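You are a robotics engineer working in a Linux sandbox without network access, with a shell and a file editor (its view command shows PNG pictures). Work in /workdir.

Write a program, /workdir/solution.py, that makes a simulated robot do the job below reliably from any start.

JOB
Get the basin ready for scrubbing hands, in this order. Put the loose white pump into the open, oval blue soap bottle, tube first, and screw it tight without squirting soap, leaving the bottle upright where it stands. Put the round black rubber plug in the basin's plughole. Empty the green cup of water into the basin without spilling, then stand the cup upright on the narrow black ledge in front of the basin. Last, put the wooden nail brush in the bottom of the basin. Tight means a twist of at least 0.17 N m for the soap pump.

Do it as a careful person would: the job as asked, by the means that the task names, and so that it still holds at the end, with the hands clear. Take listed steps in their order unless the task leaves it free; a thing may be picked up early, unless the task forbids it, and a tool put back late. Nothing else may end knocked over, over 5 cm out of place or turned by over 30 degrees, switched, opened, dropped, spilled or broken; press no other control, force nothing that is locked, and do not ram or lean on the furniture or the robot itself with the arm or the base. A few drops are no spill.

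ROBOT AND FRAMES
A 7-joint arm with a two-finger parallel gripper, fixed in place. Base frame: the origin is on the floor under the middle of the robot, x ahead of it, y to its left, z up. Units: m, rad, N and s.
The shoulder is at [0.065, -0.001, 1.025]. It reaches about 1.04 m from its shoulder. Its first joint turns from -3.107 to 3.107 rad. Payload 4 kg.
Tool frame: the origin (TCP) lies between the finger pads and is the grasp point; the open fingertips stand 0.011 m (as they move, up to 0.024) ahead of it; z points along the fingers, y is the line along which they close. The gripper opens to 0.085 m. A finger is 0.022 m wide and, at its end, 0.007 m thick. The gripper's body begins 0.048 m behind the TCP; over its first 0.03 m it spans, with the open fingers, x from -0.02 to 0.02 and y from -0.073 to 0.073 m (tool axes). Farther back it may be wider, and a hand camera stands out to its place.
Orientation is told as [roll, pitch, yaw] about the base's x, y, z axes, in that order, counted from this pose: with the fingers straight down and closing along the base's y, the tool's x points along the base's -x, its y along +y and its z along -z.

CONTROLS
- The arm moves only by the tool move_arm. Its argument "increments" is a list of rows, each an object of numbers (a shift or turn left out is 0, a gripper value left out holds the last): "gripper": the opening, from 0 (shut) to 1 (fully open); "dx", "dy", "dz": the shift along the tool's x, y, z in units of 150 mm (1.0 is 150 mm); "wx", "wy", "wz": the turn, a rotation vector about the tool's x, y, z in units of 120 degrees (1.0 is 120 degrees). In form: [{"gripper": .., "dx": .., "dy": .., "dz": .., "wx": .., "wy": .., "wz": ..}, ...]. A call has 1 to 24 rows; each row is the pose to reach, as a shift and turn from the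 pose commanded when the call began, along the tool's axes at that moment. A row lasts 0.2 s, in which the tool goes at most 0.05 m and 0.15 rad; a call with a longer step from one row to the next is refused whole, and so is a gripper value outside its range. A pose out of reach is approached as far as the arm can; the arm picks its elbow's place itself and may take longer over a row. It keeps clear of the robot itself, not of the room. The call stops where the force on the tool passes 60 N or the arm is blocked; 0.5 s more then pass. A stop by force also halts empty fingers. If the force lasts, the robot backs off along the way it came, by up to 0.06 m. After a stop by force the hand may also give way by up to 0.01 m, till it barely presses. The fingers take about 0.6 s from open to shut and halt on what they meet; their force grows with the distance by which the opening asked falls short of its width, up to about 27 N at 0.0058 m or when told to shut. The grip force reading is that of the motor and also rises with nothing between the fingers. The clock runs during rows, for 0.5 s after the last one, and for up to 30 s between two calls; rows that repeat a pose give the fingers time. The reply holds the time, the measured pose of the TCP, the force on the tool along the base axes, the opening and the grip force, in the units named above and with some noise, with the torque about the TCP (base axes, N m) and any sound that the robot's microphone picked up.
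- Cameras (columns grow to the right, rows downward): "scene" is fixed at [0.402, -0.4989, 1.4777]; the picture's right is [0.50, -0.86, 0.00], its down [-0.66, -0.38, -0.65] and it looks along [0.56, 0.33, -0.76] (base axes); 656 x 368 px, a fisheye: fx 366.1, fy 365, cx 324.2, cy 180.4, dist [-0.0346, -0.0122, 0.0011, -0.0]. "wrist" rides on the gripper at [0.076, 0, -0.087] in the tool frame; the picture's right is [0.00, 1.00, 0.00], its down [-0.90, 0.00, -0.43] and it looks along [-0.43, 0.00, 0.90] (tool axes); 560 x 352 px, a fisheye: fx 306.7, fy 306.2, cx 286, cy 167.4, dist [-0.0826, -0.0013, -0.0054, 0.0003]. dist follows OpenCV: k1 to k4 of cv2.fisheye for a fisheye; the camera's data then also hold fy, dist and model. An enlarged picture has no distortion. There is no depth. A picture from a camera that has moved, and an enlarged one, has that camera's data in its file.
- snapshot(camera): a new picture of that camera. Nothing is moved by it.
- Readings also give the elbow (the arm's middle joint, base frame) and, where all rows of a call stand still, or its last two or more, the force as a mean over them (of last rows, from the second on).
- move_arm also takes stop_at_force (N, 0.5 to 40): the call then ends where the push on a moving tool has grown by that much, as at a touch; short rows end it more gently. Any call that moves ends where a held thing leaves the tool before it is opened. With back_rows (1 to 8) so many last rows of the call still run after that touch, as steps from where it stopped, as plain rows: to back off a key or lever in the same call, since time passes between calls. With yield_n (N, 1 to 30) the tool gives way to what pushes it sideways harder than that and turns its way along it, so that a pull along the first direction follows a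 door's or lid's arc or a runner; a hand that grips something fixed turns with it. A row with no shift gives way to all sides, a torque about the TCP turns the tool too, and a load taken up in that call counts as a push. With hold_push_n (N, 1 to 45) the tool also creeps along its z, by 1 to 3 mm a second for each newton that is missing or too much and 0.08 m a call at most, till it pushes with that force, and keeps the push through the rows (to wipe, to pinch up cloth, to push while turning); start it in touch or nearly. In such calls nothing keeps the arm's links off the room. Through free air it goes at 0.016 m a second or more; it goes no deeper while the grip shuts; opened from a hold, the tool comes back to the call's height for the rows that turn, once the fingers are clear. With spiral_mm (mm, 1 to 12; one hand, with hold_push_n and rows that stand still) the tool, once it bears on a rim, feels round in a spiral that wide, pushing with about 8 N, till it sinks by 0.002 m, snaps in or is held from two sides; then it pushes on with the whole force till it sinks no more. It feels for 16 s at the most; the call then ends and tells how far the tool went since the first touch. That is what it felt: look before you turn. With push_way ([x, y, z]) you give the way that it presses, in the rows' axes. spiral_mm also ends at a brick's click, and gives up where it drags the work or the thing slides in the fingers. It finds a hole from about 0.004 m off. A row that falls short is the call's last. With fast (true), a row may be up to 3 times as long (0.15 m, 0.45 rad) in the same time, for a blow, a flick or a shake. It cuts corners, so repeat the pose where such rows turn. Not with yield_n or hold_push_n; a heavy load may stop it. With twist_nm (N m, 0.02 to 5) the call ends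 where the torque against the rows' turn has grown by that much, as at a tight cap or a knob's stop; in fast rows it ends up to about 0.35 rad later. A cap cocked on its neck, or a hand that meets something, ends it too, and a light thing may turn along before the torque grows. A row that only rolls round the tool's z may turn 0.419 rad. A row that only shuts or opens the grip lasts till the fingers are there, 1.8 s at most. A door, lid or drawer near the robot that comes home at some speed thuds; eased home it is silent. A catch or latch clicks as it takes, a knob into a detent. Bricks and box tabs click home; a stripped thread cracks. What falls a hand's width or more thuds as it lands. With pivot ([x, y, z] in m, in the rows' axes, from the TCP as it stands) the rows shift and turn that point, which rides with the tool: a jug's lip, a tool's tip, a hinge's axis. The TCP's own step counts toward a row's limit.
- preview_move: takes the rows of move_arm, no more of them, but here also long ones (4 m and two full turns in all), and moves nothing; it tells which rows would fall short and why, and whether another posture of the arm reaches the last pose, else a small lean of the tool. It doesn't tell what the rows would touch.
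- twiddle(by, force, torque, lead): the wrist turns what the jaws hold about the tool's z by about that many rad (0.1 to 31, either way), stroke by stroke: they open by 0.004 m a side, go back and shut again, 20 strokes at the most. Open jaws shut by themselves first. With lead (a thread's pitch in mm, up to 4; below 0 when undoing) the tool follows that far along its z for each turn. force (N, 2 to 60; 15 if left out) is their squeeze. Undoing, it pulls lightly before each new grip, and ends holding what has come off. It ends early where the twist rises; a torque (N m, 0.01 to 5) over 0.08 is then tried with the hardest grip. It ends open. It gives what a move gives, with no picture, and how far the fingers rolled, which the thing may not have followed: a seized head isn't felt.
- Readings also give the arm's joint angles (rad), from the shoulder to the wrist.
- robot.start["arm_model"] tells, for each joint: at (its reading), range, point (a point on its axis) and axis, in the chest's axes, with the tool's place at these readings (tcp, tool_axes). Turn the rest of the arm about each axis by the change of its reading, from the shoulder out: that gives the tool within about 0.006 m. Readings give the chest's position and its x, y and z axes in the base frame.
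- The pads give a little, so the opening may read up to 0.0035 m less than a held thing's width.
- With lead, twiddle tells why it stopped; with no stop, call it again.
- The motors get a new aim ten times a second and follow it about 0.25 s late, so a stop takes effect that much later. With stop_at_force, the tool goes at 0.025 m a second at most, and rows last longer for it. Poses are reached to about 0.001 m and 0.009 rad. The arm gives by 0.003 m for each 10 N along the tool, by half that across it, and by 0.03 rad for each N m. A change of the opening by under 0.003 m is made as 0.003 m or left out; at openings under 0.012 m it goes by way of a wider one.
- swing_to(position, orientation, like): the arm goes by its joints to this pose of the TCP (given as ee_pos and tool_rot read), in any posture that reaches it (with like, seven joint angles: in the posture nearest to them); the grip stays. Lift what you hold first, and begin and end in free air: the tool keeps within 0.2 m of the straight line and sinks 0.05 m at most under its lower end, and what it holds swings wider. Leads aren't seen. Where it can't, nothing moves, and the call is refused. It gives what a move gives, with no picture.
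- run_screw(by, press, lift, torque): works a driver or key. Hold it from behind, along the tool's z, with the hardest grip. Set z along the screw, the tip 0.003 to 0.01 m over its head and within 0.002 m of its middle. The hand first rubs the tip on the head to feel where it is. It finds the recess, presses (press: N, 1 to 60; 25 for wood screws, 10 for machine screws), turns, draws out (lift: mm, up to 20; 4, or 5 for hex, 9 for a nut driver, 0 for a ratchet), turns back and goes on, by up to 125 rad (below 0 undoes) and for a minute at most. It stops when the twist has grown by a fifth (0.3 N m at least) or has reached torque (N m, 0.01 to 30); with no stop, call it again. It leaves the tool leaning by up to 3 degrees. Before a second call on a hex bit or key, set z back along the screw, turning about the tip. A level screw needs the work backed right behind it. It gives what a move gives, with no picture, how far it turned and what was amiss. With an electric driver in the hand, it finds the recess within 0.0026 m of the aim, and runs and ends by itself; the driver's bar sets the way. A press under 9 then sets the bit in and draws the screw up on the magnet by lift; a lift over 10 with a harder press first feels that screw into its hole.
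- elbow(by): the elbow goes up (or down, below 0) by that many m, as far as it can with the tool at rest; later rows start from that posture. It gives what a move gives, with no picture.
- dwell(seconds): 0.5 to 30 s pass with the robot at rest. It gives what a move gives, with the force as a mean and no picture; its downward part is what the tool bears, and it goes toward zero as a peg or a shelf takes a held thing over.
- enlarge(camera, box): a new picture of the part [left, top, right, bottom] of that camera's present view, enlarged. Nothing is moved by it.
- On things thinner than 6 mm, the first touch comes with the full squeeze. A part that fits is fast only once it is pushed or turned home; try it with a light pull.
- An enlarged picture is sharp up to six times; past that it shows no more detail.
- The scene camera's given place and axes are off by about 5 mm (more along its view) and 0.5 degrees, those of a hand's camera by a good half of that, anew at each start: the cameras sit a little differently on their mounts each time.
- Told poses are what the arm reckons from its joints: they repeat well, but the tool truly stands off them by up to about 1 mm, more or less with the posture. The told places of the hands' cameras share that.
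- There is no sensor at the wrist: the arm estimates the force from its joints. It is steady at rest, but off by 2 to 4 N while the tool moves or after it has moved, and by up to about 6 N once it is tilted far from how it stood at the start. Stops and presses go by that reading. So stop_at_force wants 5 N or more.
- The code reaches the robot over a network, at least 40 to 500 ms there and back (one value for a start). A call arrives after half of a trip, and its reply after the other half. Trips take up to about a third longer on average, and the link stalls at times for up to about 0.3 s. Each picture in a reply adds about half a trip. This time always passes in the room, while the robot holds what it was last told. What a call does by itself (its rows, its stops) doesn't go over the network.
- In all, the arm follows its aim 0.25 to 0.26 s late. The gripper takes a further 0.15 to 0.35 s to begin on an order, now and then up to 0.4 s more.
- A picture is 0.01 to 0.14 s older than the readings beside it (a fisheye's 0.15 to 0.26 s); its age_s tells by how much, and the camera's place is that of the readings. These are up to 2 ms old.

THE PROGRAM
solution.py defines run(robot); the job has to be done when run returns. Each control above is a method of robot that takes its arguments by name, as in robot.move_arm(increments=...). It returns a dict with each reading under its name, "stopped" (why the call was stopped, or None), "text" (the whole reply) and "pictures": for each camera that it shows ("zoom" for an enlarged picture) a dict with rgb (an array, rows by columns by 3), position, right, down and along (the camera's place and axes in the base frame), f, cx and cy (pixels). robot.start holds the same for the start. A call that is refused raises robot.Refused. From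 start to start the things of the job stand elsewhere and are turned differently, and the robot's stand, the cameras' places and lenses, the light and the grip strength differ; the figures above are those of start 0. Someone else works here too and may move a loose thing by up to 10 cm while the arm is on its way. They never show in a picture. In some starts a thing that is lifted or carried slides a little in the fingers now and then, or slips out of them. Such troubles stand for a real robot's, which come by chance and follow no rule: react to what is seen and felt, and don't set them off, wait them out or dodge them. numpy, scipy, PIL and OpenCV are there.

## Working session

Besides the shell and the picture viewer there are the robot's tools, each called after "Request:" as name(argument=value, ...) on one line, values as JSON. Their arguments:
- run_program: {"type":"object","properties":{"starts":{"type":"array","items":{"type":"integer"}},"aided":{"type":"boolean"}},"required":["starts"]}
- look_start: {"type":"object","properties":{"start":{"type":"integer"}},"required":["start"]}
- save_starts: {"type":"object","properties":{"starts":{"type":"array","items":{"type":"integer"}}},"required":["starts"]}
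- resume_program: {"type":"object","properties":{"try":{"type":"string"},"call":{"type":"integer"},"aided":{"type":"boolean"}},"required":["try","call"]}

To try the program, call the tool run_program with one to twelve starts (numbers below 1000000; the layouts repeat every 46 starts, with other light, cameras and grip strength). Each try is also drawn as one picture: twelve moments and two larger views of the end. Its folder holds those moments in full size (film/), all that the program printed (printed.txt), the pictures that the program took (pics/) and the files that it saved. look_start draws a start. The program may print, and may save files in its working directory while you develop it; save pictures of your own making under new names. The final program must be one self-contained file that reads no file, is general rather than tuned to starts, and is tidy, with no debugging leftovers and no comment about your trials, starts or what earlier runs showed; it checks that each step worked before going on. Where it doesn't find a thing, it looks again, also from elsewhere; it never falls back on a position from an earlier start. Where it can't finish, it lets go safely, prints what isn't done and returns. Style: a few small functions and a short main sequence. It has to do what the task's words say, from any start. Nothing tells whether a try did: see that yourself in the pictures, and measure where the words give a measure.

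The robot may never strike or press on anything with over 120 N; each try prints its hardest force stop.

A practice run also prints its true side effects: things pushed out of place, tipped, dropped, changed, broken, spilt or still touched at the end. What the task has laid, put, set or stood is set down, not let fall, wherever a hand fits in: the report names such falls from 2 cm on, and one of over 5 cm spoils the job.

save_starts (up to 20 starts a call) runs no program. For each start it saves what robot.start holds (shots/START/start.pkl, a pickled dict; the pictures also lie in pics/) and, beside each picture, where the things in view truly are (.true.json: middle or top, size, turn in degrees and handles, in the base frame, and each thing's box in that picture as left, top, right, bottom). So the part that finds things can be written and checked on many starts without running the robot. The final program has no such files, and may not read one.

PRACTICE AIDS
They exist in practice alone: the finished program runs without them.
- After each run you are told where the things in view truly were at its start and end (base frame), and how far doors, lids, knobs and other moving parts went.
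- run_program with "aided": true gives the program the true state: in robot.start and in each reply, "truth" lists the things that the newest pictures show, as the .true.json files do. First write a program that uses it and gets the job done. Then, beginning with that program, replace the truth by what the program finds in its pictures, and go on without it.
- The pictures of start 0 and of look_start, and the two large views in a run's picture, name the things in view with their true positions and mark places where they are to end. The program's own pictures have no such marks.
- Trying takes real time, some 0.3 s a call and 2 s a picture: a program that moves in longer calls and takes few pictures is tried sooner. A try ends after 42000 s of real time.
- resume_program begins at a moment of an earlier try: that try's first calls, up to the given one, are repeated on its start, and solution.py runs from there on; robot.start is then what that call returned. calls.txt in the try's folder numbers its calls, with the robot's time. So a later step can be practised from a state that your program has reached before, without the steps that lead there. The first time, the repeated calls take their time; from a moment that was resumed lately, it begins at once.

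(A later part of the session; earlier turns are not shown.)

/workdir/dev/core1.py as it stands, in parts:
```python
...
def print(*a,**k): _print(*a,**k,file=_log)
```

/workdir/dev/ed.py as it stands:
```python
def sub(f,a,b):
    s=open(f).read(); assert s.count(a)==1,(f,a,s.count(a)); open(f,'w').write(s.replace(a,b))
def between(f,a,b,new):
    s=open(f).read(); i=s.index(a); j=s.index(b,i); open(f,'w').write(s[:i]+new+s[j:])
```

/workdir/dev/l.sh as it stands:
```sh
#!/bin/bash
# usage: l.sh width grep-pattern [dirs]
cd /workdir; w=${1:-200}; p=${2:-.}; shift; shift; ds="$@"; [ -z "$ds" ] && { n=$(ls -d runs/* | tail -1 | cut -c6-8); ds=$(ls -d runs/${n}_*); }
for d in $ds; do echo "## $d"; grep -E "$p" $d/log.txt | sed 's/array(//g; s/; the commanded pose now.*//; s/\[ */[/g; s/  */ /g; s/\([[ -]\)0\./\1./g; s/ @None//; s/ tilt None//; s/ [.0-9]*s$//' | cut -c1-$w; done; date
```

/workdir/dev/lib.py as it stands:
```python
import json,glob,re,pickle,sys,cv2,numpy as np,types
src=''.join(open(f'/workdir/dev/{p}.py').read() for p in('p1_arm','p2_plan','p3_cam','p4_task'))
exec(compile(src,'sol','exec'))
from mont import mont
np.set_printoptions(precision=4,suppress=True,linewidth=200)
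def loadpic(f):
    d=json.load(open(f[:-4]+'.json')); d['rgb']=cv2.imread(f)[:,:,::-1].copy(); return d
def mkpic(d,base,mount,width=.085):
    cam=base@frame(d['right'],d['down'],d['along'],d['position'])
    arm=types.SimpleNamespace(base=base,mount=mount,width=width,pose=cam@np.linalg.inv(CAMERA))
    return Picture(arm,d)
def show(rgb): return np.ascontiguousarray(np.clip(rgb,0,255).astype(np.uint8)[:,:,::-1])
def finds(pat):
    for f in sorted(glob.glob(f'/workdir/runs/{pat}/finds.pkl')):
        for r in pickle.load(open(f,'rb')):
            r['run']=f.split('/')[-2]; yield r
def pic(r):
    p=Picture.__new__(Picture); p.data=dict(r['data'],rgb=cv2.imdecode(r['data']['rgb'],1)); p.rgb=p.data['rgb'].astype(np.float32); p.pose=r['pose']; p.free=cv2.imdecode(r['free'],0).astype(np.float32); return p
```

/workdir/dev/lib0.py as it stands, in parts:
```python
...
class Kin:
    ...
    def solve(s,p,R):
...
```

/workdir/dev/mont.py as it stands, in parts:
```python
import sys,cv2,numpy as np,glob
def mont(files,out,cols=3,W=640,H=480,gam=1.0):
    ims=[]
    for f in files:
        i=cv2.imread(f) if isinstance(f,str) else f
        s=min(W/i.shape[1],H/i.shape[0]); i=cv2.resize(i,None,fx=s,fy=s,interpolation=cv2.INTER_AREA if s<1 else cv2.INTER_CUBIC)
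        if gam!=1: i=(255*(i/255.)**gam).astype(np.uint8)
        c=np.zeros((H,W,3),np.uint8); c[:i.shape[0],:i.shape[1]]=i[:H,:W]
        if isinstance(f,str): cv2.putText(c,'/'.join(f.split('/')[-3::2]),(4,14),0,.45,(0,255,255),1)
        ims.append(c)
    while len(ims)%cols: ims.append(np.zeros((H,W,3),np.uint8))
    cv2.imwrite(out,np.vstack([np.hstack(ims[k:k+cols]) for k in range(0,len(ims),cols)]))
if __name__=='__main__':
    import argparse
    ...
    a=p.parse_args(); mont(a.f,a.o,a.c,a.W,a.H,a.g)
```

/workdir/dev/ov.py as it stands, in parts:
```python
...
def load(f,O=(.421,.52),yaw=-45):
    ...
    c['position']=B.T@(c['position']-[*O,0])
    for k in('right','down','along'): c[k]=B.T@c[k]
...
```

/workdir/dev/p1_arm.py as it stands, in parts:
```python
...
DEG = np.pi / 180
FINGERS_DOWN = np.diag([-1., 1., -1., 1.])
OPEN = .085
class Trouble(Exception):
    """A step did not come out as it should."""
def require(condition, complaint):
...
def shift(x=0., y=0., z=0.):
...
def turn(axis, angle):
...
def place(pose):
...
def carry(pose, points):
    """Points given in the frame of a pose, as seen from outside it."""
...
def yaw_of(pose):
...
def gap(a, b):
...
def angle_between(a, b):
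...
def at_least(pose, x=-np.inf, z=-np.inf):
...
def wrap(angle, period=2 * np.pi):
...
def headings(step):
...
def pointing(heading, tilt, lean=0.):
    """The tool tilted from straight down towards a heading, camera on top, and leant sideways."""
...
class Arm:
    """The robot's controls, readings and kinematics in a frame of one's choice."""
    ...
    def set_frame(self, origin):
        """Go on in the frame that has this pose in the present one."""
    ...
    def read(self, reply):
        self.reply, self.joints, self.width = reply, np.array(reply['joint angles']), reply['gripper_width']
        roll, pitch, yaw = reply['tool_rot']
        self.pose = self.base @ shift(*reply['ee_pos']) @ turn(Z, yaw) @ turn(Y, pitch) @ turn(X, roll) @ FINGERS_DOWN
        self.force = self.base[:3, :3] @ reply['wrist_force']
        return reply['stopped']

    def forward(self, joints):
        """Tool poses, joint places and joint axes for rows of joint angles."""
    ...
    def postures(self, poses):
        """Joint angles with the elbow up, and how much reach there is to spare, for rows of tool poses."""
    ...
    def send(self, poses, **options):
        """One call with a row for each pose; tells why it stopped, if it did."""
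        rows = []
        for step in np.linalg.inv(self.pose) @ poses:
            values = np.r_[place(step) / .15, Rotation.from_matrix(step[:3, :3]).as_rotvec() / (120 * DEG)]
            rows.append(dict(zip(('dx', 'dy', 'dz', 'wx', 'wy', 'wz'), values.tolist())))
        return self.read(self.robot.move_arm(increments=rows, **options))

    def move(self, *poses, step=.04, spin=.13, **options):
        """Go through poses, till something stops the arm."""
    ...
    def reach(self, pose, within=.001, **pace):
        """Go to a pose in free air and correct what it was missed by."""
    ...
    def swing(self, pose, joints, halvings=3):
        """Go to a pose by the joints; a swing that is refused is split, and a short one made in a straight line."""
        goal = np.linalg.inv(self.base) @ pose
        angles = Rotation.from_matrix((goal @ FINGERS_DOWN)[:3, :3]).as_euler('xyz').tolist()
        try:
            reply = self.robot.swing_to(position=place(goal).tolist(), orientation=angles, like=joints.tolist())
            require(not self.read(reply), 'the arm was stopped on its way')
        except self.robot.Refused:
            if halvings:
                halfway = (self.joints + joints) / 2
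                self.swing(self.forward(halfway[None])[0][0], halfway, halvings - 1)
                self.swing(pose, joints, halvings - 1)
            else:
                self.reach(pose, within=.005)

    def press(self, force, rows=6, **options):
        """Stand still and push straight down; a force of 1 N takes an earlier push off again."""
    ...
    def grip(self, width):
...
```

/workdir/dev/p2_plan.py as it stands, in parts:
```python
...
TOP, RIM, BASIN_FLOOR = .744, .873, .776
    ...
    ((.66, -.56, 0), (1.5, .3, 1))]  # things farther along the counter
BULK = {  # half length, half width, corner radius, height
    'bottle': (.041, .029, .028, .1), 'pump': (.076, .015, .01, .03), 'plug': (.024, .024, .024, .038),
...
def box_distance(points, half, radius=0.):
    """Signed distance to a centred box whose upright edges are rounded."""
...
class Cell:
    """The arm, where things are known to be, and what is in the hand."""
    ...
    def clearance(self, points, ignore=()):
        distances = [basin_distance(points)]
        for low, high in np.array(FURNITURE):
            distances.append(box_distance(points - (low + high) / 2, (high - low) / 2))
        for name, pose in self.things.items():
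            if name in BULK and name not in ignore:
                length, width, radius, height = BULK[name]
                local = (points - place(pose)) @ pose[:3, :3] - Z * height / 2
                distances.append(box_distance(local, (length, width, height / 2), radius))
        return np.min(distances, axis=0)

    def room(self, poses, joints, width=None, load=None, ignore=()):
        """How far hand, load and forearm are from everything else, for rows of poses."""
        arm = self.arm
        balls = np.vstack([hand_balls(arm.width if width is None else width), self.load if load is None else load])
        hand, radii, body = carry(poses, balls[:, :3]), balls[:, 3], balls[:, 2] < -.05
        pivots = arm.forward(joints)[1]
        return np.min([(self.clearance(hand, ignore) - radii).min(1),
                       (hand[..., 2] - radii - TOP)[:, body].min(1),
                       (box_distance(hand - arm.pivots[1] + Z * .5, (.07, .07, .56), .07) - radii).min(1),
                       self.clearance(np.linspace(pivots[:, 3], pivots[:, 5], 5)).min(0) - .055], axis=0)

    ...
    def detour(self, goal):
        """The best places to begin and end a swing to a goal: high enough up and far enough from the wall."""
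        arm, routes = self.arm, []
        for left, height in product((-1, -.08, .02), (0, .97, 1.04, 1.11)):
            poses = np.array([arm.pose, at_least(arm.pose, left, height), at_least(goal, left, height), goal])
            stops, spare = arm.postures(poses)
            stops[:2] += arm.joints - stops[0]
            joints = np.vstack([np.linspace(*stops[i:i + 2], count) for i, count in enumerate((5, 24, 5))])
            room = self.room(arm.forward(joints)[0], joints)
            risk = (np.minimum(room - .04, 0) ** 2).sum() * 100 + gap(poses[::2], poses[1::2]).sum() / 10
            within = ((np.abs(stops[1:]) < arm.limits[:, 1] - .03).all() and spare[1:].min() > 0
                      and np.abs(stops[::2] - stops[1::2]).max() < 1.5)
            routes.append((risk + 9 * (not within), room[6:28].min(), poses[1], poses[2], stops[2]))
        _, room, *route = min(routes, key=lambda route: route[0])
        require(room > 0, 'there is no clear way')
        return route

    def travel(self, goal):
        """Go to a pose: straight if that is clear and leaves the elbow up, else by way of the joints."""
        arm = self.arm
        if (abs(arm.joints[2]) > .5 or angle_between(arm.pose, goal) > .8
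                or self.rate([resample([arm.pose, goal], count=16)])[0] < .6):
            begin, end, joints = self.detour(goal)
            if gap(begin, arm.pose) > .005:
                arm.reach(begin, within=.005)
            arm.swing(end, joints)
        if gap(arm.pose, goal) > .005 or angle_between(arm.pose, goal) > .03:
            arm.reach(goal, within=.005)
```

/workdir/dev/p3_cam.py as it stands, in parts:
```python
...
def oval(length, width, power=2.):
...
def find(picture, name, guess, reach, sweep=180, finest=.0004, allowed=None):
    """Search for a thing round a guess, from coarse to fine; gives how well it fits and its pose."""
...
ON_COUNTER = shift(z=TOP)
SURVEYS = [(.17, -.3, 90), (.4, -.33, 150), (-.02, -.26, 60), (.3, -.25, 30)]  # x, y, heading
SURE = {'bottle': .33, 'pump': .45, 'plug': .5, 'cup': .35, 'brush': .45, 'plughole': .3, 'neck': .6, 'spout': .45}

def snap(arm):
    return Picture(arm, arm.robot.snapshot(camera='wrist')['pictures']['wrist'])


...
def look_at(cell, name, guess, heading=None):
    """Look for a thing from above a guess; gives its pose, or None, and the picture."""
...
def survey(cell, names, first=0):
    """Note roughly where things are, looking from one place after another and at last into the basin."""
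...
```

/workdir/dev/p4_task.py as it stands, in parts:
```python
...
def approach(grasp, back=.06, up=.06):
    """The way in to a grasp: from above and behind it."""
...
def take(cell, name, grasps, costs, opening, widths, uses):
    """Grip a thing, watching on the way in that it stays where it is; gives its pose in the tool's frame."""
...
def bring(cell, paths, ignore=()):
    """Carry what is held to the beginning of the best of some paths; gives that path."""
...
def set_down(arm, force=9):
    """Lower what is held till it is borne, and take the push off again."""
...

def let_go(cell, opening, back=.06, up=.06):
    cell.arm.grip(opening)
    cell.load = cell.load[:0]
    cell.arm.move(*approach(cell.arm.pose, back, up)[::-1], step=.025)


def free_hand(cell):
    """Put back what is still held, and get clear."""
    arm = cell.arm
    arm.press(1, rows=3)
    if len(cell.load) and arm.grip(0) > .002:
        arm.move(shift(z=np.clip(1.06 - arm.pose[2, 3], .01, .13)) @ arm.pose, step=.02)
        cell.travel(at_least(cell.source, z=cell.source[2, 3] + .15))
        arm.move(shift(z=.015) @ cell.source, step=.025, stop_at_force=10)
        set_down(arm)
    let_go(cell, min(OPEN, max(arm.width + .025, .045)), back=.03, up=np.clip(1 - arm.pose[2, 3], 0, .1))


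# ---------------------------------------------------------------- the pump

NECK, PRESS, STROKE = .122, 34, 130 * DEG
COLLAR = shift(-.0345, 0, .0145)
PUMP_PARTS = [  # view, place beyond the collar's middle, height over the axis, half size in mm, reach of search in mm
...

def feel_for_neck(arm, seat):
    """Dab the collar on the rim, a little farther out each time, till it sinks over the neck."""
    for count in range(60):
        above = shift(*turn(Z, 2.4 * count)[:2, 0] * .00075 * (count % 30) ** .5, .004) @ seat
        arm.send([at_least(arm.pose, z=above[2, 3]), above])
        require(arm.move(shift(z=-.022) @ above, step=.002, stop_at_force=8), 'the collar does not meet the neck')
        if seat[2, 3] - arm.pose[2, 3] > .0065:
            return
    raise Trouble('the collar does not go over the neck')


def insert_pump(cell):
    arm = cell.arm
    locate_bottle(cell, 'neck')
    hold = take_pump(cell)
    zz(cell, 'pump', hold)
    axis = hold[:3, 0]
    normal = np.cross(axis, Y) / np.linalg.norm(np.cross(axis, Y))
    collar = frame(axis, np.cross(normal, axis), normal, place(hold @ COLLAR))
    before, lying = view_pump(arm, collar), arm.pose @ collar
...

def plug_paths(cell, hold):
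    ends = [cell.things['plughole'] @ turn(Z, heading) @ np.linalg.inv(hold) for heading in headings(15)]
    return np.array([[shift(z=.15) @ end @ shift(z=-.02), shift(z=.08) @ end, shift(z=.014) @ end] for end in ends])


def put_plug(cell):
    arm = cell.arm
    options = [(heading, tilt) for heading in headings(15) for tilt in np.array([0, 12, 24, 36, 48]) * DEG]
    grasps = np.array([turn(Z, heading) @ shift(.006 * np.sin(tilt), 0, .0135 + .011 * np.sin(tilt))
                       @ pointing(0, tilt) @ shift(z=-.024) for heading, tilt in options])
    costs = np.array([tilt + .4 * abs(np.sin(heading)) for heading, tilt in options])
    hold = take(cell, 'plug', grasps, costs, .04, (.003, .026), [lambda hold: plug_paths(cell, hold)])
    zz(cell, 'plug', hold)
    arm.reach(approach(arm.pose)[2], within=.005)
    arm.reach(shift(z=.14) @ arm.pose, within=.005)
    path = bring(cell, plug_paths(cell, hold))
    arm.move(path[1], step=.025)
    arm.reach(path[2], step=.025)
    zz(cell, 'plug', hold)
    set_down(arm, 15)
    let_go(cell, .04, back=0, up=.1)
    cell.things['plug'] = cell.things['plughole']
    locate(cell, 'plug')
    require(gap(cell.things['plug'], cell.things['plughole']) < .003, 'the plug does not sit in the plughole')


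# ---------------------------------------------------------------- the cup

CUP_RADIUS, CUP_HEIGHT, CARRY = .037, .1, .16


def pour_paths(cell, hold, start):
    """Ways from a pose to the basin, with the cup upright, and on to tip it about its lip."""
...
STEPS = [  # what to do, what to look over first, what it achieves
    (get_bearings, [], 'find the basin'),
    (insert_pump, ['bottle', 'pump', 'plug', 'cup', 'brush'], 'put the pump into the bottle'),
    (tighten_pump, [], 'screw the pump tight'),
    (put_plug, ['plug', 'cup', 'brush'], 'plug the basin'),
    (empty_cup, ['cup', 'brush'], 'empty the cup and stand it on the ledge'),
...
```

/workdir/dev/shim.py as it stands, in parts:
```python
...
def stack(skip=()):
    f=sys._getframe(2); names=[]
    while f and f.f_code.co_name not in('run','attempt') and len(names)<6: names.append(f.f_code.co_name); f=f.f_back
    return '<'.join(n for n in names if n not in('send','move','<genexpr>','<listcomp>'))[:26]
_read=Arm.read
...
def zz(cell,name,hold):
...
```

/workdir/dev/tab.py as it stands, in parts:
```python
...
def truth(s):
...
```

Request:
run_program(starts=[200])

```text
start 200: the program ran to its end; ended at 84 s after 37 calls; force stops 3, the hardest at 83 N; side effects: none; picture: runs/035_start200/film.png
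truly, at the start (base frame, m): blue soap bottle middle [0.36, 0.37, 0.805], turned -51.0 degrees; rubber basin plug middle [0.464, 0.245, 0.763], turned 143.0 degrees; plughole top [0.525, 0.55, 0.772], turned -45.0 degrees; plastic cup middle [0.581, -0.065, 0.794], turned 120.0 degrees; white basin middle [0.527, 0.556, 0.808], turned -45.0 degrees; basin ledge top [0.355, 0.383, 0.744], turned -45.0 degrees; nail brush middle [0.269, 0.51, 0.761], turned -78.0 degrees; basin top [0.527, 0.556, 0.78], turned -45.0 degrees
truly, at the end (base frame, m): blue soap bottle middle [0.36, 0.37, 0.805], turned -51.0 degrees; rubber basin plug middle [0.464, 0.245, 0.763], turned 143.0 degrees; plughole top [0.525, 0.55, 0.772], turned -45.0 degrees; plastic cup middle [0.564, -0.102, 0.794], turned 90.0 degrees; white basin middle [0.527, 0.556, 0.808], turned -45.0 degrees; basin ledge top [0.355, 0.383, 0.744], turned -45.0 degrees; nail brush middle [0.269, 0.51, 0.761], turned -78.0 degrees; basin top [0.527, 0.556, 0.78], turned -45.0 degrees; soap pump head middle [0.434, 0.278, 0.755], slid to -0.0 (shut 0.0, open 0.011); soap pump middle [0.405, 0.356, 0.758], turned 26.0 degrees; tap knob middle [0.603, 0.626, 1.034], turned to 0.0 degrees (shut 0.0, open 90.0)
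truly, parts that move: tap knob turns from 0 (shut) to 90 (open) degrees: 0 at the start, 0 to 0 on the way, 0 at the end; soap pump head slides from 0 (shut) to 11 (open) mm: -0 at the start, -0 to -0 on the way, -0 at the end; spare pump head slides from 0 (shut) to 11 (open) mm: -0 at the start, -0 to -0 on the way, -0 at the end
```

```bash
cd /workdir/dev && ./l.sh 260 'swing_test|swing<swing|!!|^T' | tail -12
```

```text
m reach<travel<swing_test 53.5 [.0999 -.2501 1.0502] q [.7 .4 . 1.3 -. 1.4 . ] F [. 1. 1.] w .0 19.8 
m swing<swing_test 56.8 [.2823 -.2757 .7678] q [.3 .8 -. 1.7 . .7 .4] F [-2. -3. 7.] w .0 20.3 ['stopped: the force on the tool passed its limit at 83 N (the readings are from after the stop); the commanded pose is now the meas']
m reach<travel<swing_test 59.9 [.0971 -.2487 1.0483] q [.7 .4 -.1 1.3 . 1.4 -. ] F [-2. -1. 2.] w .0 20.2 
m swing<swing_test 62.7 [-.202 -.1685 1.051 ] q [1.2 .7 -.1 .8 -. 1.6 -.6] F [-1. -. .] w .0 20.5 ['stopped: the force on the tool passed its limit at 73 N (the readings are from after the stop); the commanded pose is now the meas']
m reach<travel<swing_test 65.3 [.0207 -.1684 1.0623] q [.8 .6 -.1 1. -. 1.5 -.2] F [-1. 1. .] w .0 20.2 
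m reach<travel<swing_test 66.9 [.0215 -.1689 1.0512] q [.8 .6 -.1 1. -.1 1.5 -.2] F [-1. -. 2.] w .0 20.0 
m swing<travel<swing_test 68.5 [.1008 -.25 1.0502] q [.7 .4 . 1.3 -. 1.4 . ] F [-2. . .] w .0 20.4 
m swing<swing_test 70.5 [.0203 -.1746 .8967] q [.9 .7 -. 1.4 . 1.1 -.2] F [-1. -3. 7.] w .0 20.4 ['stopped: the force on the tool passed its limit at 80 N (the readings are from after the stop); the commanded pose is now the meas']
m reach<travel<swing_test 71.9 [.0221 -.1745 1.0393] q [.9 .6 -. 1.1 . 1.5 -.2] F [-1. 1. -.] w .0 19.9 
m swing<travel<swing_test 73.5 [.1003 -.25 1.0505] q [.7 .4 -. 1.3 . 1.4 . ] F [-2. . 1.] w .0 20.2 
m swing<swing_test 76.8 [.5057 -.3959 .7737] q [-.2 .9 -. 1.5 . .8 .9] F [-2. 2. 2.] w .0 20.5 
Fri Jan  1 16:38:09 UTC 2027
```

```bash
cd /workdir/dev && python3 - <<'E'
import pickle,numpy as np
S=[pickle.load(open(f'shots/{s}/start.pkl','rb')) for s in range(48)]
print(np.ptp([s['chest position'] for s in S],axis=0),np.ptp([s['joint angles'] for s in S],axis=0), S[0]['arm_model']['range'])
E
sed -n 1,40p t3.py; ./l.sh 190 '.' runs/034_start213 | sed -n '/===== put_brush/,$p' | grep -v still_there | sed -n '26,46p'
```

```text
import pickle,sys,time
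exec(''.join(open('/workdir/dev/'+f).read() for f in('p1_arm.py','p2_plan.py','p3_cam.py','p4_task.py')))
np.set_printoptions(precision=2,suppress=True,linewidth=200)
from tab import truth
class Rb: pass
NAMES={'blue soap bottle':'bottle','rubber basin plug':'plug','plastic cup':'cup','nail brush':'brush'}
def cell_for(s):
    r=Rb(); r.start=pickle.load(open(f'/workdir/shots/{s}/start.pkl','rb')); c=Cell(r); T=truth(s)
    b=T['white basin']; c.arm.set_frame(shift(*b['centre'][:2])@turn(Z,b['yaw']*DEG))
    for k,n in NAMES.items():
        if k in T: c.things[n]=c.arm.base@shift(*T[k]['centre'][:2],TOP)@turn(Z,T[k]['yaw']*DEG)
    c.things['bottle']=shift(.013,-.25,TOP)@turn(Z,-6*DEG)
    c.things['pump']=shift(.056,-.227,TOP)@turn(Z,161*DEG)@shift(-.0125); c.things['plughole']=shift(.003,-.006,.772)
    return c
class Done(Exception): pass
def desc(T):
    z=T[:3,2]; return 'h%d t%d'%(np.arctan2(T[1,0],T[0,0])/DEG%360,np.arccos(-z[2])/DEG)
def take(cell,name,grasps,costs,opening,widths,uses):
    try:
        g=plan_grasp(cell,name,grasps,costs,opening,uses); hold=np.linalg.inv(g)
        m=[cell.rate([approach(cell.things[name]@g)],width=opening,ignore=[name])[0]]+[cell.rate(u(hold),width=opening,ignore=[name]).max() for u in uses]
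        raise Done("%s %s"%(desc(cell.things[name]@g),(np.array(m)*10).astype(int)))
    except Trouble:
        raise Done('NONE %.2f'%cell.rate([approach(cell.things[name]@g) for g in grasps],width=opening,ignore=[name]).max())
def zz(*a): pass
if __name__=='__main__':
  Cell.travel=lambda *a:None
  for s in (map(int,sys.argv[1:]) if sys.argv[1:] else range(46)):
    c=cell_for(s); out=[]; t=time.time()
    for step,n in((insert_pump,'pump'),(put_plug,'plug'),(empty_cup,'cup'),(put_brush,'brush')):
        try: step(c)
        except Done as e: out.append(str(e))
        c.things.pop(n)
    print(s,' | '.join(out),'%.0fs'%(time.time()-t))
def why(c,path,**how):
    a=c.arm; P=np.array(path); q,sp=a.postures(P); room=c.room(P,q,**how); sl=np.minimum(q-a.limits[:,0],a.limits[:,1]-q)
    B=hand_balls(how.get('width',.085)); H=carry(P,B[:,:3]); d=c.clearance(H,how.get('ignore',()))-B[:,3]; k=np.unravel_index(d.argmin(),d.shape)
    return 'room %.3f@%d (hand %.3f ball %s at %s) slack %.2f j%d j6 %.2f spare %.3f'%(room.min(),room.argmin(),d.min(),(B[k[1],:3]*1000).astype(int),H[k],sl.min(),sl.min(0).argmin()+1,q[:,5].min(),sp.min())
m reach<travel<go_over<surve 544.3 [-.0809 -.1972 .9367] q [.9 .5 -.1 1.7 -.4 .6 .8] F [1. -1. 2.] w .0852 .1 
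m swing<travel<go_over<surve 547.0 [.1698 -.2714 1.0835] q [.6 .2 . 1.6 -.1 1.1 .2] F [-1. -1. -.] w .0852 .1 
m grip<go_over<survey<locate 549.4 [.1697 -.2718 1.0828] q [.6 .2 . 1.6 -. 1.1 .2] F [-1. -1. 2.] w .0 19.1 
 f survey<locate<take<put_bru brush .40 [-.1989 -.1817] 6 off 371.7 err [25.8 -25.8] -89 z .761 tilt 0
m swing<travel<go_over<surve 556.1 [.3752 -.3156 1.0828] q [. .5 -. 1.2 -.2 1.6 1.8] F [-. -1. 1.] w .0 20.2 
m grip<go_over<survey<locate 557.0 [.3751 -.3156 1.083 ] q [. .5 -. 1.2 -.2 1.6 1.8] F [-. -1. 1.] w .0 19.9 
 f survey<locate<take<put_bru brush .33 [.4006 -.5566] 0 off 351.6 err [625.3 -400.7] 85 z .761 tilt 0
m swing<travel<go_over<surve 567.1 [-.0069 -.2354 1.0825] q [1.2 .3 . 1.4 .2 1.3 -.9] F [3. . -1.] w .0 19.9 
m grip<go_over<survey<locate 567.9 [-.0066 -.2354 1.0824] q [1.2 .3 . 1.4 .2 1.3 -.9] F [3. . -1.] w .0 19.1 
 f survey<locate<take<put_bru brush .40 [-.2269 -.1576] -78 off 406.6 err [-2.2 -1.7] 7 z .761 tilt 0
m reach<travel<go_over<surve 571.6 [.325 -.2374 1.0838] q [.6 .4 .3 1.3 .1 1.3 -.7] F [-2. -2. -.] w .0 19.4 
m grip<go_over<survey<locate 572.4 [.3242 -.2375 1.084 ] q [.6 .4 .3 1.3 .1 1.2 -.7] F [-1. -2. -1.] w .0 19.9 
 f survey<locate<take<put_bru brush .35 [.1179 -.1376] 12 off 175.4 err [342.6 18.3] -83 z .761 tilt 0
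m swing<travel<go_over<surve 576.4 [.0008 -.101 1.0788] q [1. .4 -. 1.3 .2 .9 -.3] F [-1. -1. .] w .0 20.2 
m grip<go_over<survey<locate 577.2 [.0007 -.101 1.0789] q [1. .4 -. 1.3 .2 .9 -.3] F [-1. -1. .] w .0 19.8 
 f survey<locate<take<put_bru brush .28 [-.1684 -.0842] -84 off 188.3 err [56.3 71.7] 1 z .761 tilt 0
m reach<travel<go_over<look_ 580.5 [-.2022 -.177 .9365] q [1. .6 -.4 1.5 .2 .6 .2] F [2. -1. 1.] w .0 20.4 
m grip<go_over<look_at<locat 582.2 [-.2023 -.1769 .9362] q [1. .6 -.4 1.5 .2 .6 .2] F [1. -1. 1.] w .0852 .1 
 f look_at<locate<take<put_br brush .71 [-.2243 -.1562] -85 off .5 err [.4 -.3] 0 z .761 tilt 0
m reach<travel<take<put_brus 585.7 [-.0804 -.1771 1.0398] q [.7 .4 -.5 1.5 . .9 .5] F [-. -. 1.] w .0852 .0 
m swing<travel<take<put_brus 595.1 [-.0799 -.2172 1.0399] q [1.1 .2 -.1 2.3 3. .5 2.8] F [-. -. .] w .0852 .0 Traceback (most recent call last):
  File "<stdin>", line 2, in <module>
FileNotFoundError: [Errno 2] No such file or directory: 'shots/0/start.pkl'
```

```bash
cd /workdir/dev && python3 - <<'E'
import pickle,numpy as np
S=[pickle.load(open(f'/workdir/shots/{s}/start.pkl','rb')) for s in range(48)]
print(np.ptp([s['chest position'] for s in S],axis=0),np.ptp([s['joint angles'] for s in S],axis=0), S[0]['arm_model']['range'])
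from ed import *
# robot's own body
sub('p2_plan.py',"BULK = {","""ROBOT = [  # upright cylinders in the base frame: middle, radius, half height
    ((.065, 0, .525), .07, .56),  # the arm's pedestal
    ((-.055, .155, .75), .025, .75),  # mast
    ((-.02, .15, 1.52), .05, .05)]  # head
BULK = {""")
sub('p2_plan.py',"        for name, pose in self.things.items():\n","""        for middle, radius, height in ROBOT:
            distances.append(box_distance(points - place(self.arm.base @ shift(*middle)), (radius, radius, height), radius))
        for name, pose in self.things.items():
""")
sub('p2_plan.py',"                       (box_distance(hand - arm.pivots[1] + Z * .5, (.07, .07, .56), .07) - radii).min(1),\n","")
sub('p2_plan.py',"abs(arm.joints[2]) > .5","abs(arm.joints[2]) > .25")
between('p2_plan.py',"            stops[:2] += arm.joints - stops[0]","            joints = np.vstack(","""            stops[:2] += arm.joints - stops[0]
            for via, end in ((1, 0), (2, 3)):
                roll = stops[end, 6] + wrap(stops[via, 6] - stops[end, 6])
                stops[via, 6] = np.clip(roll, *(arm.limits[6] + (.2, -.2))) if gap(poses[via], poses[end]) else roll
                poses[via] = poses[via] @ turn(Z, roll - stops[via, 6])
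""")
# plug
between('p4_task.py','def feel_for_neck','def insert_pump','')
sub('p4_task.py',"def let_go(",'''def feel_for(arm, rim, depth, spacing):
    """Dab what is held on a rim, a little farther out each time, till it sinks in by a depth."""
    for count in range(60):
        above = shift(*turn(Z, 2.4 * count)[:2, 0] * spacing * (count % 30) ** .5, .004) @ rim
        arm.send([at_least(arm.pose, z=above[2, 3]), above])
        require(arm.move(shift(z=-.022) @ above, step=.002, stop_at_force=8), 'no rim is felt')
        require(arm.width > .002, 'what was held has got away')
        if rim[2, 3] - arm.pose[2, 3] > depth:
            return
    raise Trouble('the opening is not found')


def let_go(''')
sub('p4_task.py',"    feel_for_neck(arm, seat)\n","    feel_for(arm, seat, .0065, .00075)\n")
between('p4_task.py','def plug_paths','# ---------------------------------------------------------------- the cup','''def plug_paths(cell, hold):
    """Ways down to the plughole, each ending with the plug level with its flange."""
    ends = [cell.things['plughole'] @ turn(Z, heading) @ np.linalg.inv(hold) for heading in headings(15)]
    return np.array([[shift(z=.15) @ end @ shift(z=-.02), shift(z=.08) @ end, shift(z=.004) @ end] for end in ends])


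def put_plug(cell):
    arm = cell.arm
    options = [(heading, tilt) for heading in headings(15) for tilt in np.array([0, 12, 24, 36, 48]) * DEG]
    grasps = np.array([turn(Z, heading) @ shift(.006 * np.sin(tilt), 0, .0185 + .008 * np.sin(tilt))
                       @ pointing(0, tilt) @ shift(z=-.024) for heading, tilt in options])
    costs = np.array([tilt + .4 * abs(np.sin(heading)) for heading, tilt in options])
    hold = take(cell, 'plug', grasps, costs, .04, (.003, .026), [lambda hold: plug_paths(cell, hold)])
    zz(cell, 'plug', hold)
    arm.reach(shift(z=.01) @ arm.pose, within=.005)
    arm.reach(approach(arm.pose)[2], within=.005)
    arm.reach(shift(z=.13) @ arm.pose, within=.005)
    _, over, rim = bring(cell, plug_paths(cell, hold))
    arm.reach(over, within=.005, step=.025)
    arm.reach(shift(z=.01) @ rim, step=.025)
    zz(cell, 'plug', hold)
    feel_for(arm, rim, .0024, .001)
    set_down(arm, 12)
    let_go(cell, .04, back=0, up=.1)
    cell.things['plug'] = cell.things['plughole']
    hole, picture = look_at(cell, 'plughole', cell.things['plughole'])
    require(hole is not None, 'the plughole is not seen clearly')
    mark, ring = find(picture, 'ring', hole, .012)
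    require(mark > SURE['ring'] and gap(ring, hole) < .0015, 'the plug does not sit straight in the plughole')


''')
E
grep -n "SURE" p3_cam.py p4_task.py; cat t22.py
```

```text
[0.0005 0.0005 0.0004] [3.107 0.934 2.451 0.503 0.588 0.375 5.369] [[-3.05433, 3.05433], [-2.19911, 2.19911], [-3.05433, 3.05433], [0.03491, 2.53073], [-3.05433, 3.05433], [-2.04204, 2.04204], [-3.05433, 3.05433]]
p3_cam.py:149:SURE = {'bottle': .33, 'pump': .45, 'plug': .5, 'cup': .35, 'brush': .45, 'plughole': .3, 'neck': .6, 'spout': .45}
p3_cam.py:186:    return (pose if mark > SURE[name] else None), picture
p3_cam.py:204:        cell.things.update({name: pose for name, (mark, pose) in fits.items() if mark > SURE[name]})
p3_cam.py:205:        names = [name for name, (mark, _) in fits.items() if mark <= SURE[name]]
p4_task.py:28:    return mark > .6 * SURE[name] and gap(pose, cell.things[name]) < .008
p4_task.py:270:    require(mark > SURE['ring'] and gap(ring, hole) < .0015, 'the plug does not sit straight in the plughole')
from lib import *
outs=[]
for r in finds('030*'):
    f=r['finds'][0]
    if f['name']=='cup' and 'look_at' in r['where'] and f['mark']>.4:
        p=pic(r); b,_=p.lay_out(f['found']@shift(z=.01),(10,10),.0015); m=np.median(b.reshape(-1,3),0)
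        print(r['run'],r['where'],round(f['mark'],2),m.round(),(m[1]/m.sum()).round(2)); outs.append(show(255*(p.rgb/255)**.6))
mont(outs,'m.png',4,300,300)
print('survey marks')
import collections
D=collections.defaultdict(list)
for r in finds('030*'):
    for f in r['finds']:
        if f['true'] is not None:
            good=np.hypot(*(place(f['found'])-place(f['true']))[:2])<.02
            D[(r['where'].split('<')[0],f['name'],bool(good))].append(round(float(f['mark']),2))
for k in sorted(D): print(k,len(D[k]),sorted(D[k])[:6] if k[2] else sorted(D[k])[-6:])
```

```bash
cd /workdir/dev && cat > t22.py <<'E'
from lib import *
import collections
D=collections.defaultdict(list)
for r in finds(sys.argv[1]):
    for f in r['finds']:
        if f['true'] is not None:
            good=np.hypot(*(place(f['found'])-place(f['true']))[:2])<.02
            D[(r['where'].split('<')[0],f['name'],bool(good))].append(int(100*f['mark']))
for k in sorted(D):
    if k[2]: print(*k[:2],len(D[k]),sorted(D[k])[:7],'| false',sorted(D.get((*k[:2],False),[]))[-7:])
E
python3 t22.py '03[0-4]*'
```

```text
find_washstand washstand 27 [25, 25, 25, 28, 33, 35, 36] | false []
get_bearings basin 27 [60, 64, 65, 66, 67, 67, 67] | false []
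look_at bottle 147 [16, 17, 17, 19, 21, 21, 22] | false [21, 21, 22, 22, 22]
look_at brush 34 [47, 47, 49, 61, 71, 72, 72] | false [33]
look_at cup 22 [52, 72, 72, 74, 76, 77, 77] | false []
look_at neck 54 [87, 88, 94, 94, 95, 95, 95] | false []
look_at plug 27 [45, 47, 63, 70, 73, 80, 82] | false [17, 18, 20, 22, 26, 27, 28]
look_at plughole 108 [42, 46, 49, 51, 52, 56, 57] | false []
look_at pump 37 [60, 62, 65, 66, 66, 66, 67] | false []
look_at ring 25 [2, 6, 11, 18, 29, 33, 35] | false []
look_at spout 95 [56, 58, 60, 61, 62, 64, 64] | false []
still_there brush 36 [60, 61, 61, 63, 66, 66, 67] | false [15, 34]
still_there cup 33 [69, 74, 74, 76, 76, 77, 77] | false []
still_there plug 41 [106, 108, 110, 114, 114, 118, 118] | false [23]
still_there pump 105 [69, 70, 72, 72, 72, 72, 73] | false []
survey bottle 50 [37, 38, 39, 39, 40, 41, 41] | false [29, 29, 30, 31]
survey brush 88 [39, 65, 65, 65, 65, 66, 66] | false [36, 37, 37, 37, 40, 42, 42]
survey cup 68 [26, 61, 62, 63, 64, 64, 64] | false [23, 23, 25, 26]
survey plug 51 [105, 110, 114, 115, 116, 116, 117] | false [69, 69, 71, 71, 71, 71, 72]
survey pump 37 [65, 67, 67, 69, 70, 70, 70] | false []
```

```bash
cd /workdir/dev && python3 - <<'E'
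from ed import *
between('p3_cam.py',"SURVEYS = ","\n\ndef snap",'''SURVEYS = [(.17, -.3, 90), (.4, -.33, 150), (-.14, -.24, 100), (.3, -.25, 30)]  # x, y, heading
SURE = {'bottle': .33, 'pump': .45, 'plug': .37, 'cup': .35, 'brush': .45,  # the least fit that counts as seen
        'plughole': .3, 'neck': .6, 'spout': .45, 'ring': .5}
SURE_FROM_AFAR = {**SURE, 'plug': .88}
''')
sub('p3_cam.py','''        cell.things.update({name: pose for name, (mark, pose) in fits.items() if mark > SURE[name]})
        names = [name for name, (mark, _) in fits.items() if mark <= SURE[name]]
''','''        seen = {name: pose for name, (mark, pose) in fits.items() if mark > SURE_FROM_AFAR[name]}
        cell.things.update(seen)
        names = [name for name in names if name not in seen]
''')
sub('p4_task.py',"mark > .6 * SURE[name]","mark > .6 * SURE_FROM_AFAR[name]")
sub('p4_task.py','''    for count in range(60):
''','''    level = rim[2, 3]
    for count in range(60):
''')
sub('p4_task.py','''        if rim[2, 3] - arm.pose[2, 3] > depth:
''','''        level = max(level, arm.pose[2, 3])
        if level - arm.pose[2, 3] > depth:
''')
between('p4_task.py','def free_hand','# ---------------------------------------------------------------- the pump','''def free_hand(cell):
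    """Set down what is still held, where it came from if there is a way, and get clear."""
    arm = cell.arm
    arm.press(1, rows=3)
    if len(cell.load) and arm.grip(0) > .002:
        with suppress(Trouble):
            path = approach(shift(z=.01) @ cell.source)
            if gap(arm.pose, path[0]) > .1:
                arm.move(shift(z=np.clip(1.04 - arm.pose[2, 3], 0, .13)) @ arm.pose, step=.02)
            cell.travel(path[0])
            arm.move(*path, step=.025, stop_at_force=10)
        arm.move(shift(z=TOP - arm.pose[2, 3]) @ arm.pose, step=.004, stop_at_force=8)
    let_go(cell, min(OPEN, max(arm.width + .02, .045)), back=.03, up=np.clip(1 - arm.pose[2, 3], 0, .1))


''')
E
cat > mock.py <<'E'
# kinematic stand-in for the robot: plans the whole job with perfect sight
import pickle,sys,time,traceback
src=''.join(open('/workdir/dev/'+f).read() for f in('p1_arm.py','p2_plan.py','p3_cam.py','p4_task.py'))
exec(compile(src,'sol','exec'))
np.set_printoptions(precision=3,suppress=True,linewidth=200)
from tab import truth
NAMES={'blue soap bottle':'bottle','rubber basin plug':'plug','plastic cup':'cup','nail brush':'brush'}
W={}; NOTES=[]; V='-v' in sys.argv
def zz(*a): pass
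zz_slide=log=zz
def where():
    f=sys._getframe(2); n=[]
    while f and f.f_code.co_name not in('attempt','<module>','job') and len(n)<7: n.append(f.f_code.co_name); f=f.f_back
    return '<'.join(x for x in n if x not in('send','move','<genexpr>','move_arm','swing_to'))
class Mock:
    class Refused(Exception): pass
    def __init__(s,layout):
        s.start=pickle.load(open(f'/workdir/shots/{layout}/start.pkl','rb')); s.k=Arm(s); s.q=s.k.joints.copy(); s.w=.085; s.t=0; s.low=(1,''); s.j3=0; s.calls=0
    def pose(s): return s.k.forward(s.q[None])[0][0]
    def reply(s,stopped=None):
        P=s.pose(); s.calls+=1
        if V: print('   ',where()[:40],place(s.cell.arm.base@P),s.q.round(1))
        return {'joint angles':s.q.tolist(),'gripper_width':s.w,'tool_rot':Rotation.from_matrix((P@FINGERS_DOWN)[:3,:3]).as_euler('xyz'),'ee_pos':place(P),'wrist_force':[0,0,20],'stopped':stopped}
    def ik(s,T,q):
        lo,hi=s.k.limits.T
        for _ in range(30):
            P,pv,sh=(a[0] for a in s.k.forward(q[None]))
            e=np.r_[place(T)-place(P),Rotation.from_matrix(T[:3,:3]@P[:3,:3].T).as_rotvec()]
            if np.abs(e).max()<1e-5: break
            J=np.vstack([np.cross(sh,place(P)-pv).T,sh.T])
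            for _ in range(3):
                d=J.T@np.linalg.solve(J@J.T+1e-4*np.eye(6),e); d*=min(1,.2/np.abs(d).max()); bad=(q+d<lo)|(q+d>hi)
                if not bad.any(): break
                J[:,bad]=0
            q=np.clip(q+d,lo,hi)
        return q
    def watch(s,qs):
        c=s.cell; qs=np.array(qs); P=c.arm.base@s.k.forward(qs)[0]; w=where()
        ign=['neck','spout']+[n for n in c.things if gap(c.things[n],P[-1])<.2 and ('take<' in w or 'let_go' in w or 'twist' in w)]
        near=any(x in w for x in('feel','set_down','let_go')) or not any(x in w for x in('travel','free_hand'))
        r=c.room(P,qs,width=s.w,ignore=ign,load=c.load[:0] if near else None)
        if r.min()<s.low[0]: s.low=(r.min(),w)
        if np.abs(qs[-1,2])>abs(s.j3) and abs(qs[-1,1])>.15: s.j3=qs[-1,2]; s.j3w=w
    def move_arm(s,increments,**o):
        P0=s.pose(); qs=[]
        for r in increments:
            if 'gripper' in r:
                s.w=r['gripper']*OPEN; w=where()
                if s.w==0: s.w=.021 if 'twist' in w else {'pump':.028,'plug':.004,'cup':.07,'brush':.039}[W['last']] if 'take<' in w and 'locate' not in w or 'free_hand' in w and len(s.cell.load) else 0
                return s.reply()
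            T=P0@shift(*[r[k]*.15 for k in('dx','dy','dz')])@turn(np.array([r[k] for k in('wx','wy','wz')]),120*DEG)
            s.q=s.ik(T,s.q); qs.append(s.q)
        if gap(T,s.pose())>.003 or angle_between(T,s.pose())>.03: NOTES.append('SHORT %.3f %.2f %s'%(gap(T,s.pose()),angle_between(T,s.pose()),where()))
        s.watch(qs); s.t+=.2*len(increments)+1; return s.reply()
    def swing_to(s,position,orientation,like):
        r,p,y=orientation; T=shift(*position)@turn(Z,y)@turn(Y,p)@turn(X,r)@FINGERS_DOWN
        q=s.ik(T,np.array(like)); s.watch(np.linspace(s.q,q,20)); s.t+=1+1.5*np.abs(q-s.q).max(); s.q=q; return s.reply()
    def dwell(s,seconds): pass
class Pic:
    def lay_out(s,*a): return np.ones((3,3,3))*[1,3,1],None
snap=lambda arm:Pic(); zoom=lambda *a:Pic(); slide=lambda *a:np.eye(4)
def find(p,name,guess,reach,sweep=180,finest=0,allowed=None):
    if name in('ring','tube','plughole'): return 1,guess
    if name in('pump','plug','cup','brush') and 'look_at' in where(): W['last']=name
    P=W[name]; return (1,P) if allowed or gap(P,guess)<.04 else (0,guess)
def feel_for(arm,rim,depth,spacing): arm.move(shift(z=-depth*1.6)@rim)
def set_down(arm,force=9):
    if W['last']!='plug': arm.move(shift(z=-.016)@arm.pose)
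_let_go=let_go
def let_go(cell,*a,**k):
    if len(cell.load):
        P=cell.arm.pose@W['hold']; W[W['last']]=shift(*P[:3,3])@turn(Z,yaw_of(P))
        if W['last']=='pump': W['spout']=W['neck']@turn(Z,yaw_of(cell.arm.pose)+np.pi/2); W['turns']=0
    _let_go(cell,*a,**k)
_take=take
def take(*a): W['hold']=_take(*a); return W['hold']
_twist=twist_head
def twist_head(cell,angle,force):
    _twist(cell,angle,force); W['spout']=W['spout']@turn(Z,-angle)
    free=min(angle,max(0,540*DEG-W['turns'])) if force else 0; W['turns']+=free; W['bottle']=W['bottle']@turn(Z,free-angle)
def job(layout,seed,steps):
    rng=np.random.default_rng([layout,seed]); r=Mock(layout); c=r.cell=Cell(r); T=truth(layout); b=T['white basin']
    c.arm.set_frame(shift(*b['centre'][:2])@turn(Z,b['yaw']*DEG)); W.clear(); NOTES.clear(); home={}
    for k,n in NAMES.items():
        W[n]=c.arm.base@shift(*T[k]['centre'][:2],TOP)@turn(Z,T[k]['yaw']*DEG) if k in T else shift(*{'brush':(-.17,-.22),'cup':(.42,-.3),'plug':(.2,-.25),'bottle':(0,0)}[n],TOP)
    W['bottle']=W['neck']=shift(.013,-.25,TOP)@turn(Z,-6*DEG); W['pump']=shift(.056,-.227,TOP)@turn(Z,161*DEG)@shift(-.0125); c.things['plughole']=shift(.003,-.006,.772)
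    for n in ('plug','cup','brush') if seed else ():
        for _ in range(200):
            P=shift(*(turn(Z,rng.uniform(0,7))[:2,0]*rng.uniform(.03,.1)))@W[n]@turn(Z,rng.uniform(-.5,.5))
            pts=carry(P,np.c_[oval(*BULK[n][:2],4 if n=='brush' else 2),np.full(96,BULK[n][3])]); c.things.update({k:W[k] for k in('bottle','pump','plug','cup','brush') if k!=n})
            if c.clearance(pts,[n]).min()>.01 and ((pts[:,1]>np.where(pts[:,0]>.265,-.557,-.305))&(pts[:,1]<np.where(pts[:,0]>.25,-.07,-.11))).all(): W[n]=P; break
    c.things={'plughole':c.things['plughole']}; home={n:place(W[n])[:2].round(2).tolist()+[int(yaw_of(W[n])/DEG)] for n in('plug','cup','brush')}
    r.q=c.arm.postures((shift(0,-.124,1.11)@pointing(np.pi/2,.6))[None])[0][0]; c.arm.read(r.reply()); out=[]
    if 1 not in steps: c.things['bottle']=c.things['spout']=W['spout']=W['neck']; W['turns']=0
    for i in steps:
        step,loose,_=STEPS[i]; r.low=(1,''); r.j3=0
        try:
            if loose: survey(c,loose)
            step(c)
        except Trouble as e:
            n={3:'plug',4:'cup',5:'brush'}.get(i)
            out.append('%s FAIL %s [%s] %s'%(step.__name__,e,'<'.join(f.name for f in traceback.extract_tb(e.__traceback__)[-2:0:-1]),home.get(n,''))); c.load=c.load[:0]
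            r.q=c.arm.postures((shift(0,-.124,1.11)@pointing(np.pi/2,.6))[None])[0][0]; c.arm.read(r.reply())
        if r.low[0]<-.002: out.append('%s ROOM %.3f %s'%(step.__name__,*r.low))
        if abs(r.j3)>.8: out.append('J3 %.1f %s'%(r.j3,r.j3w))
    return out+NOTES[:2],r.t
if __name__=='__main__':
    a=[x for x in sys.argv[1:] if x!='-v']; steps=list(map(int,a[0])); bad=n=0; ts=[]
    for seed in eval(a[2]):
        for layout in eval(a[1]):
            out,t=job(layout,seed,steps); n+=1; bad+=bool(out); ts.append(t)
            if out: print(layout,seed,' | '.join(out),flush=True)
    print(bad,'of',n,'time %.0f'%np.mean(ts))
E
time python3 mock.py 12345 '[17,29]' '[0]'
```

```text
29 0 J3 -1.2 empty_cup
1 of 2 time 289
real	0m6.328s
user	0m6.272s
sys	0m0.158s
```

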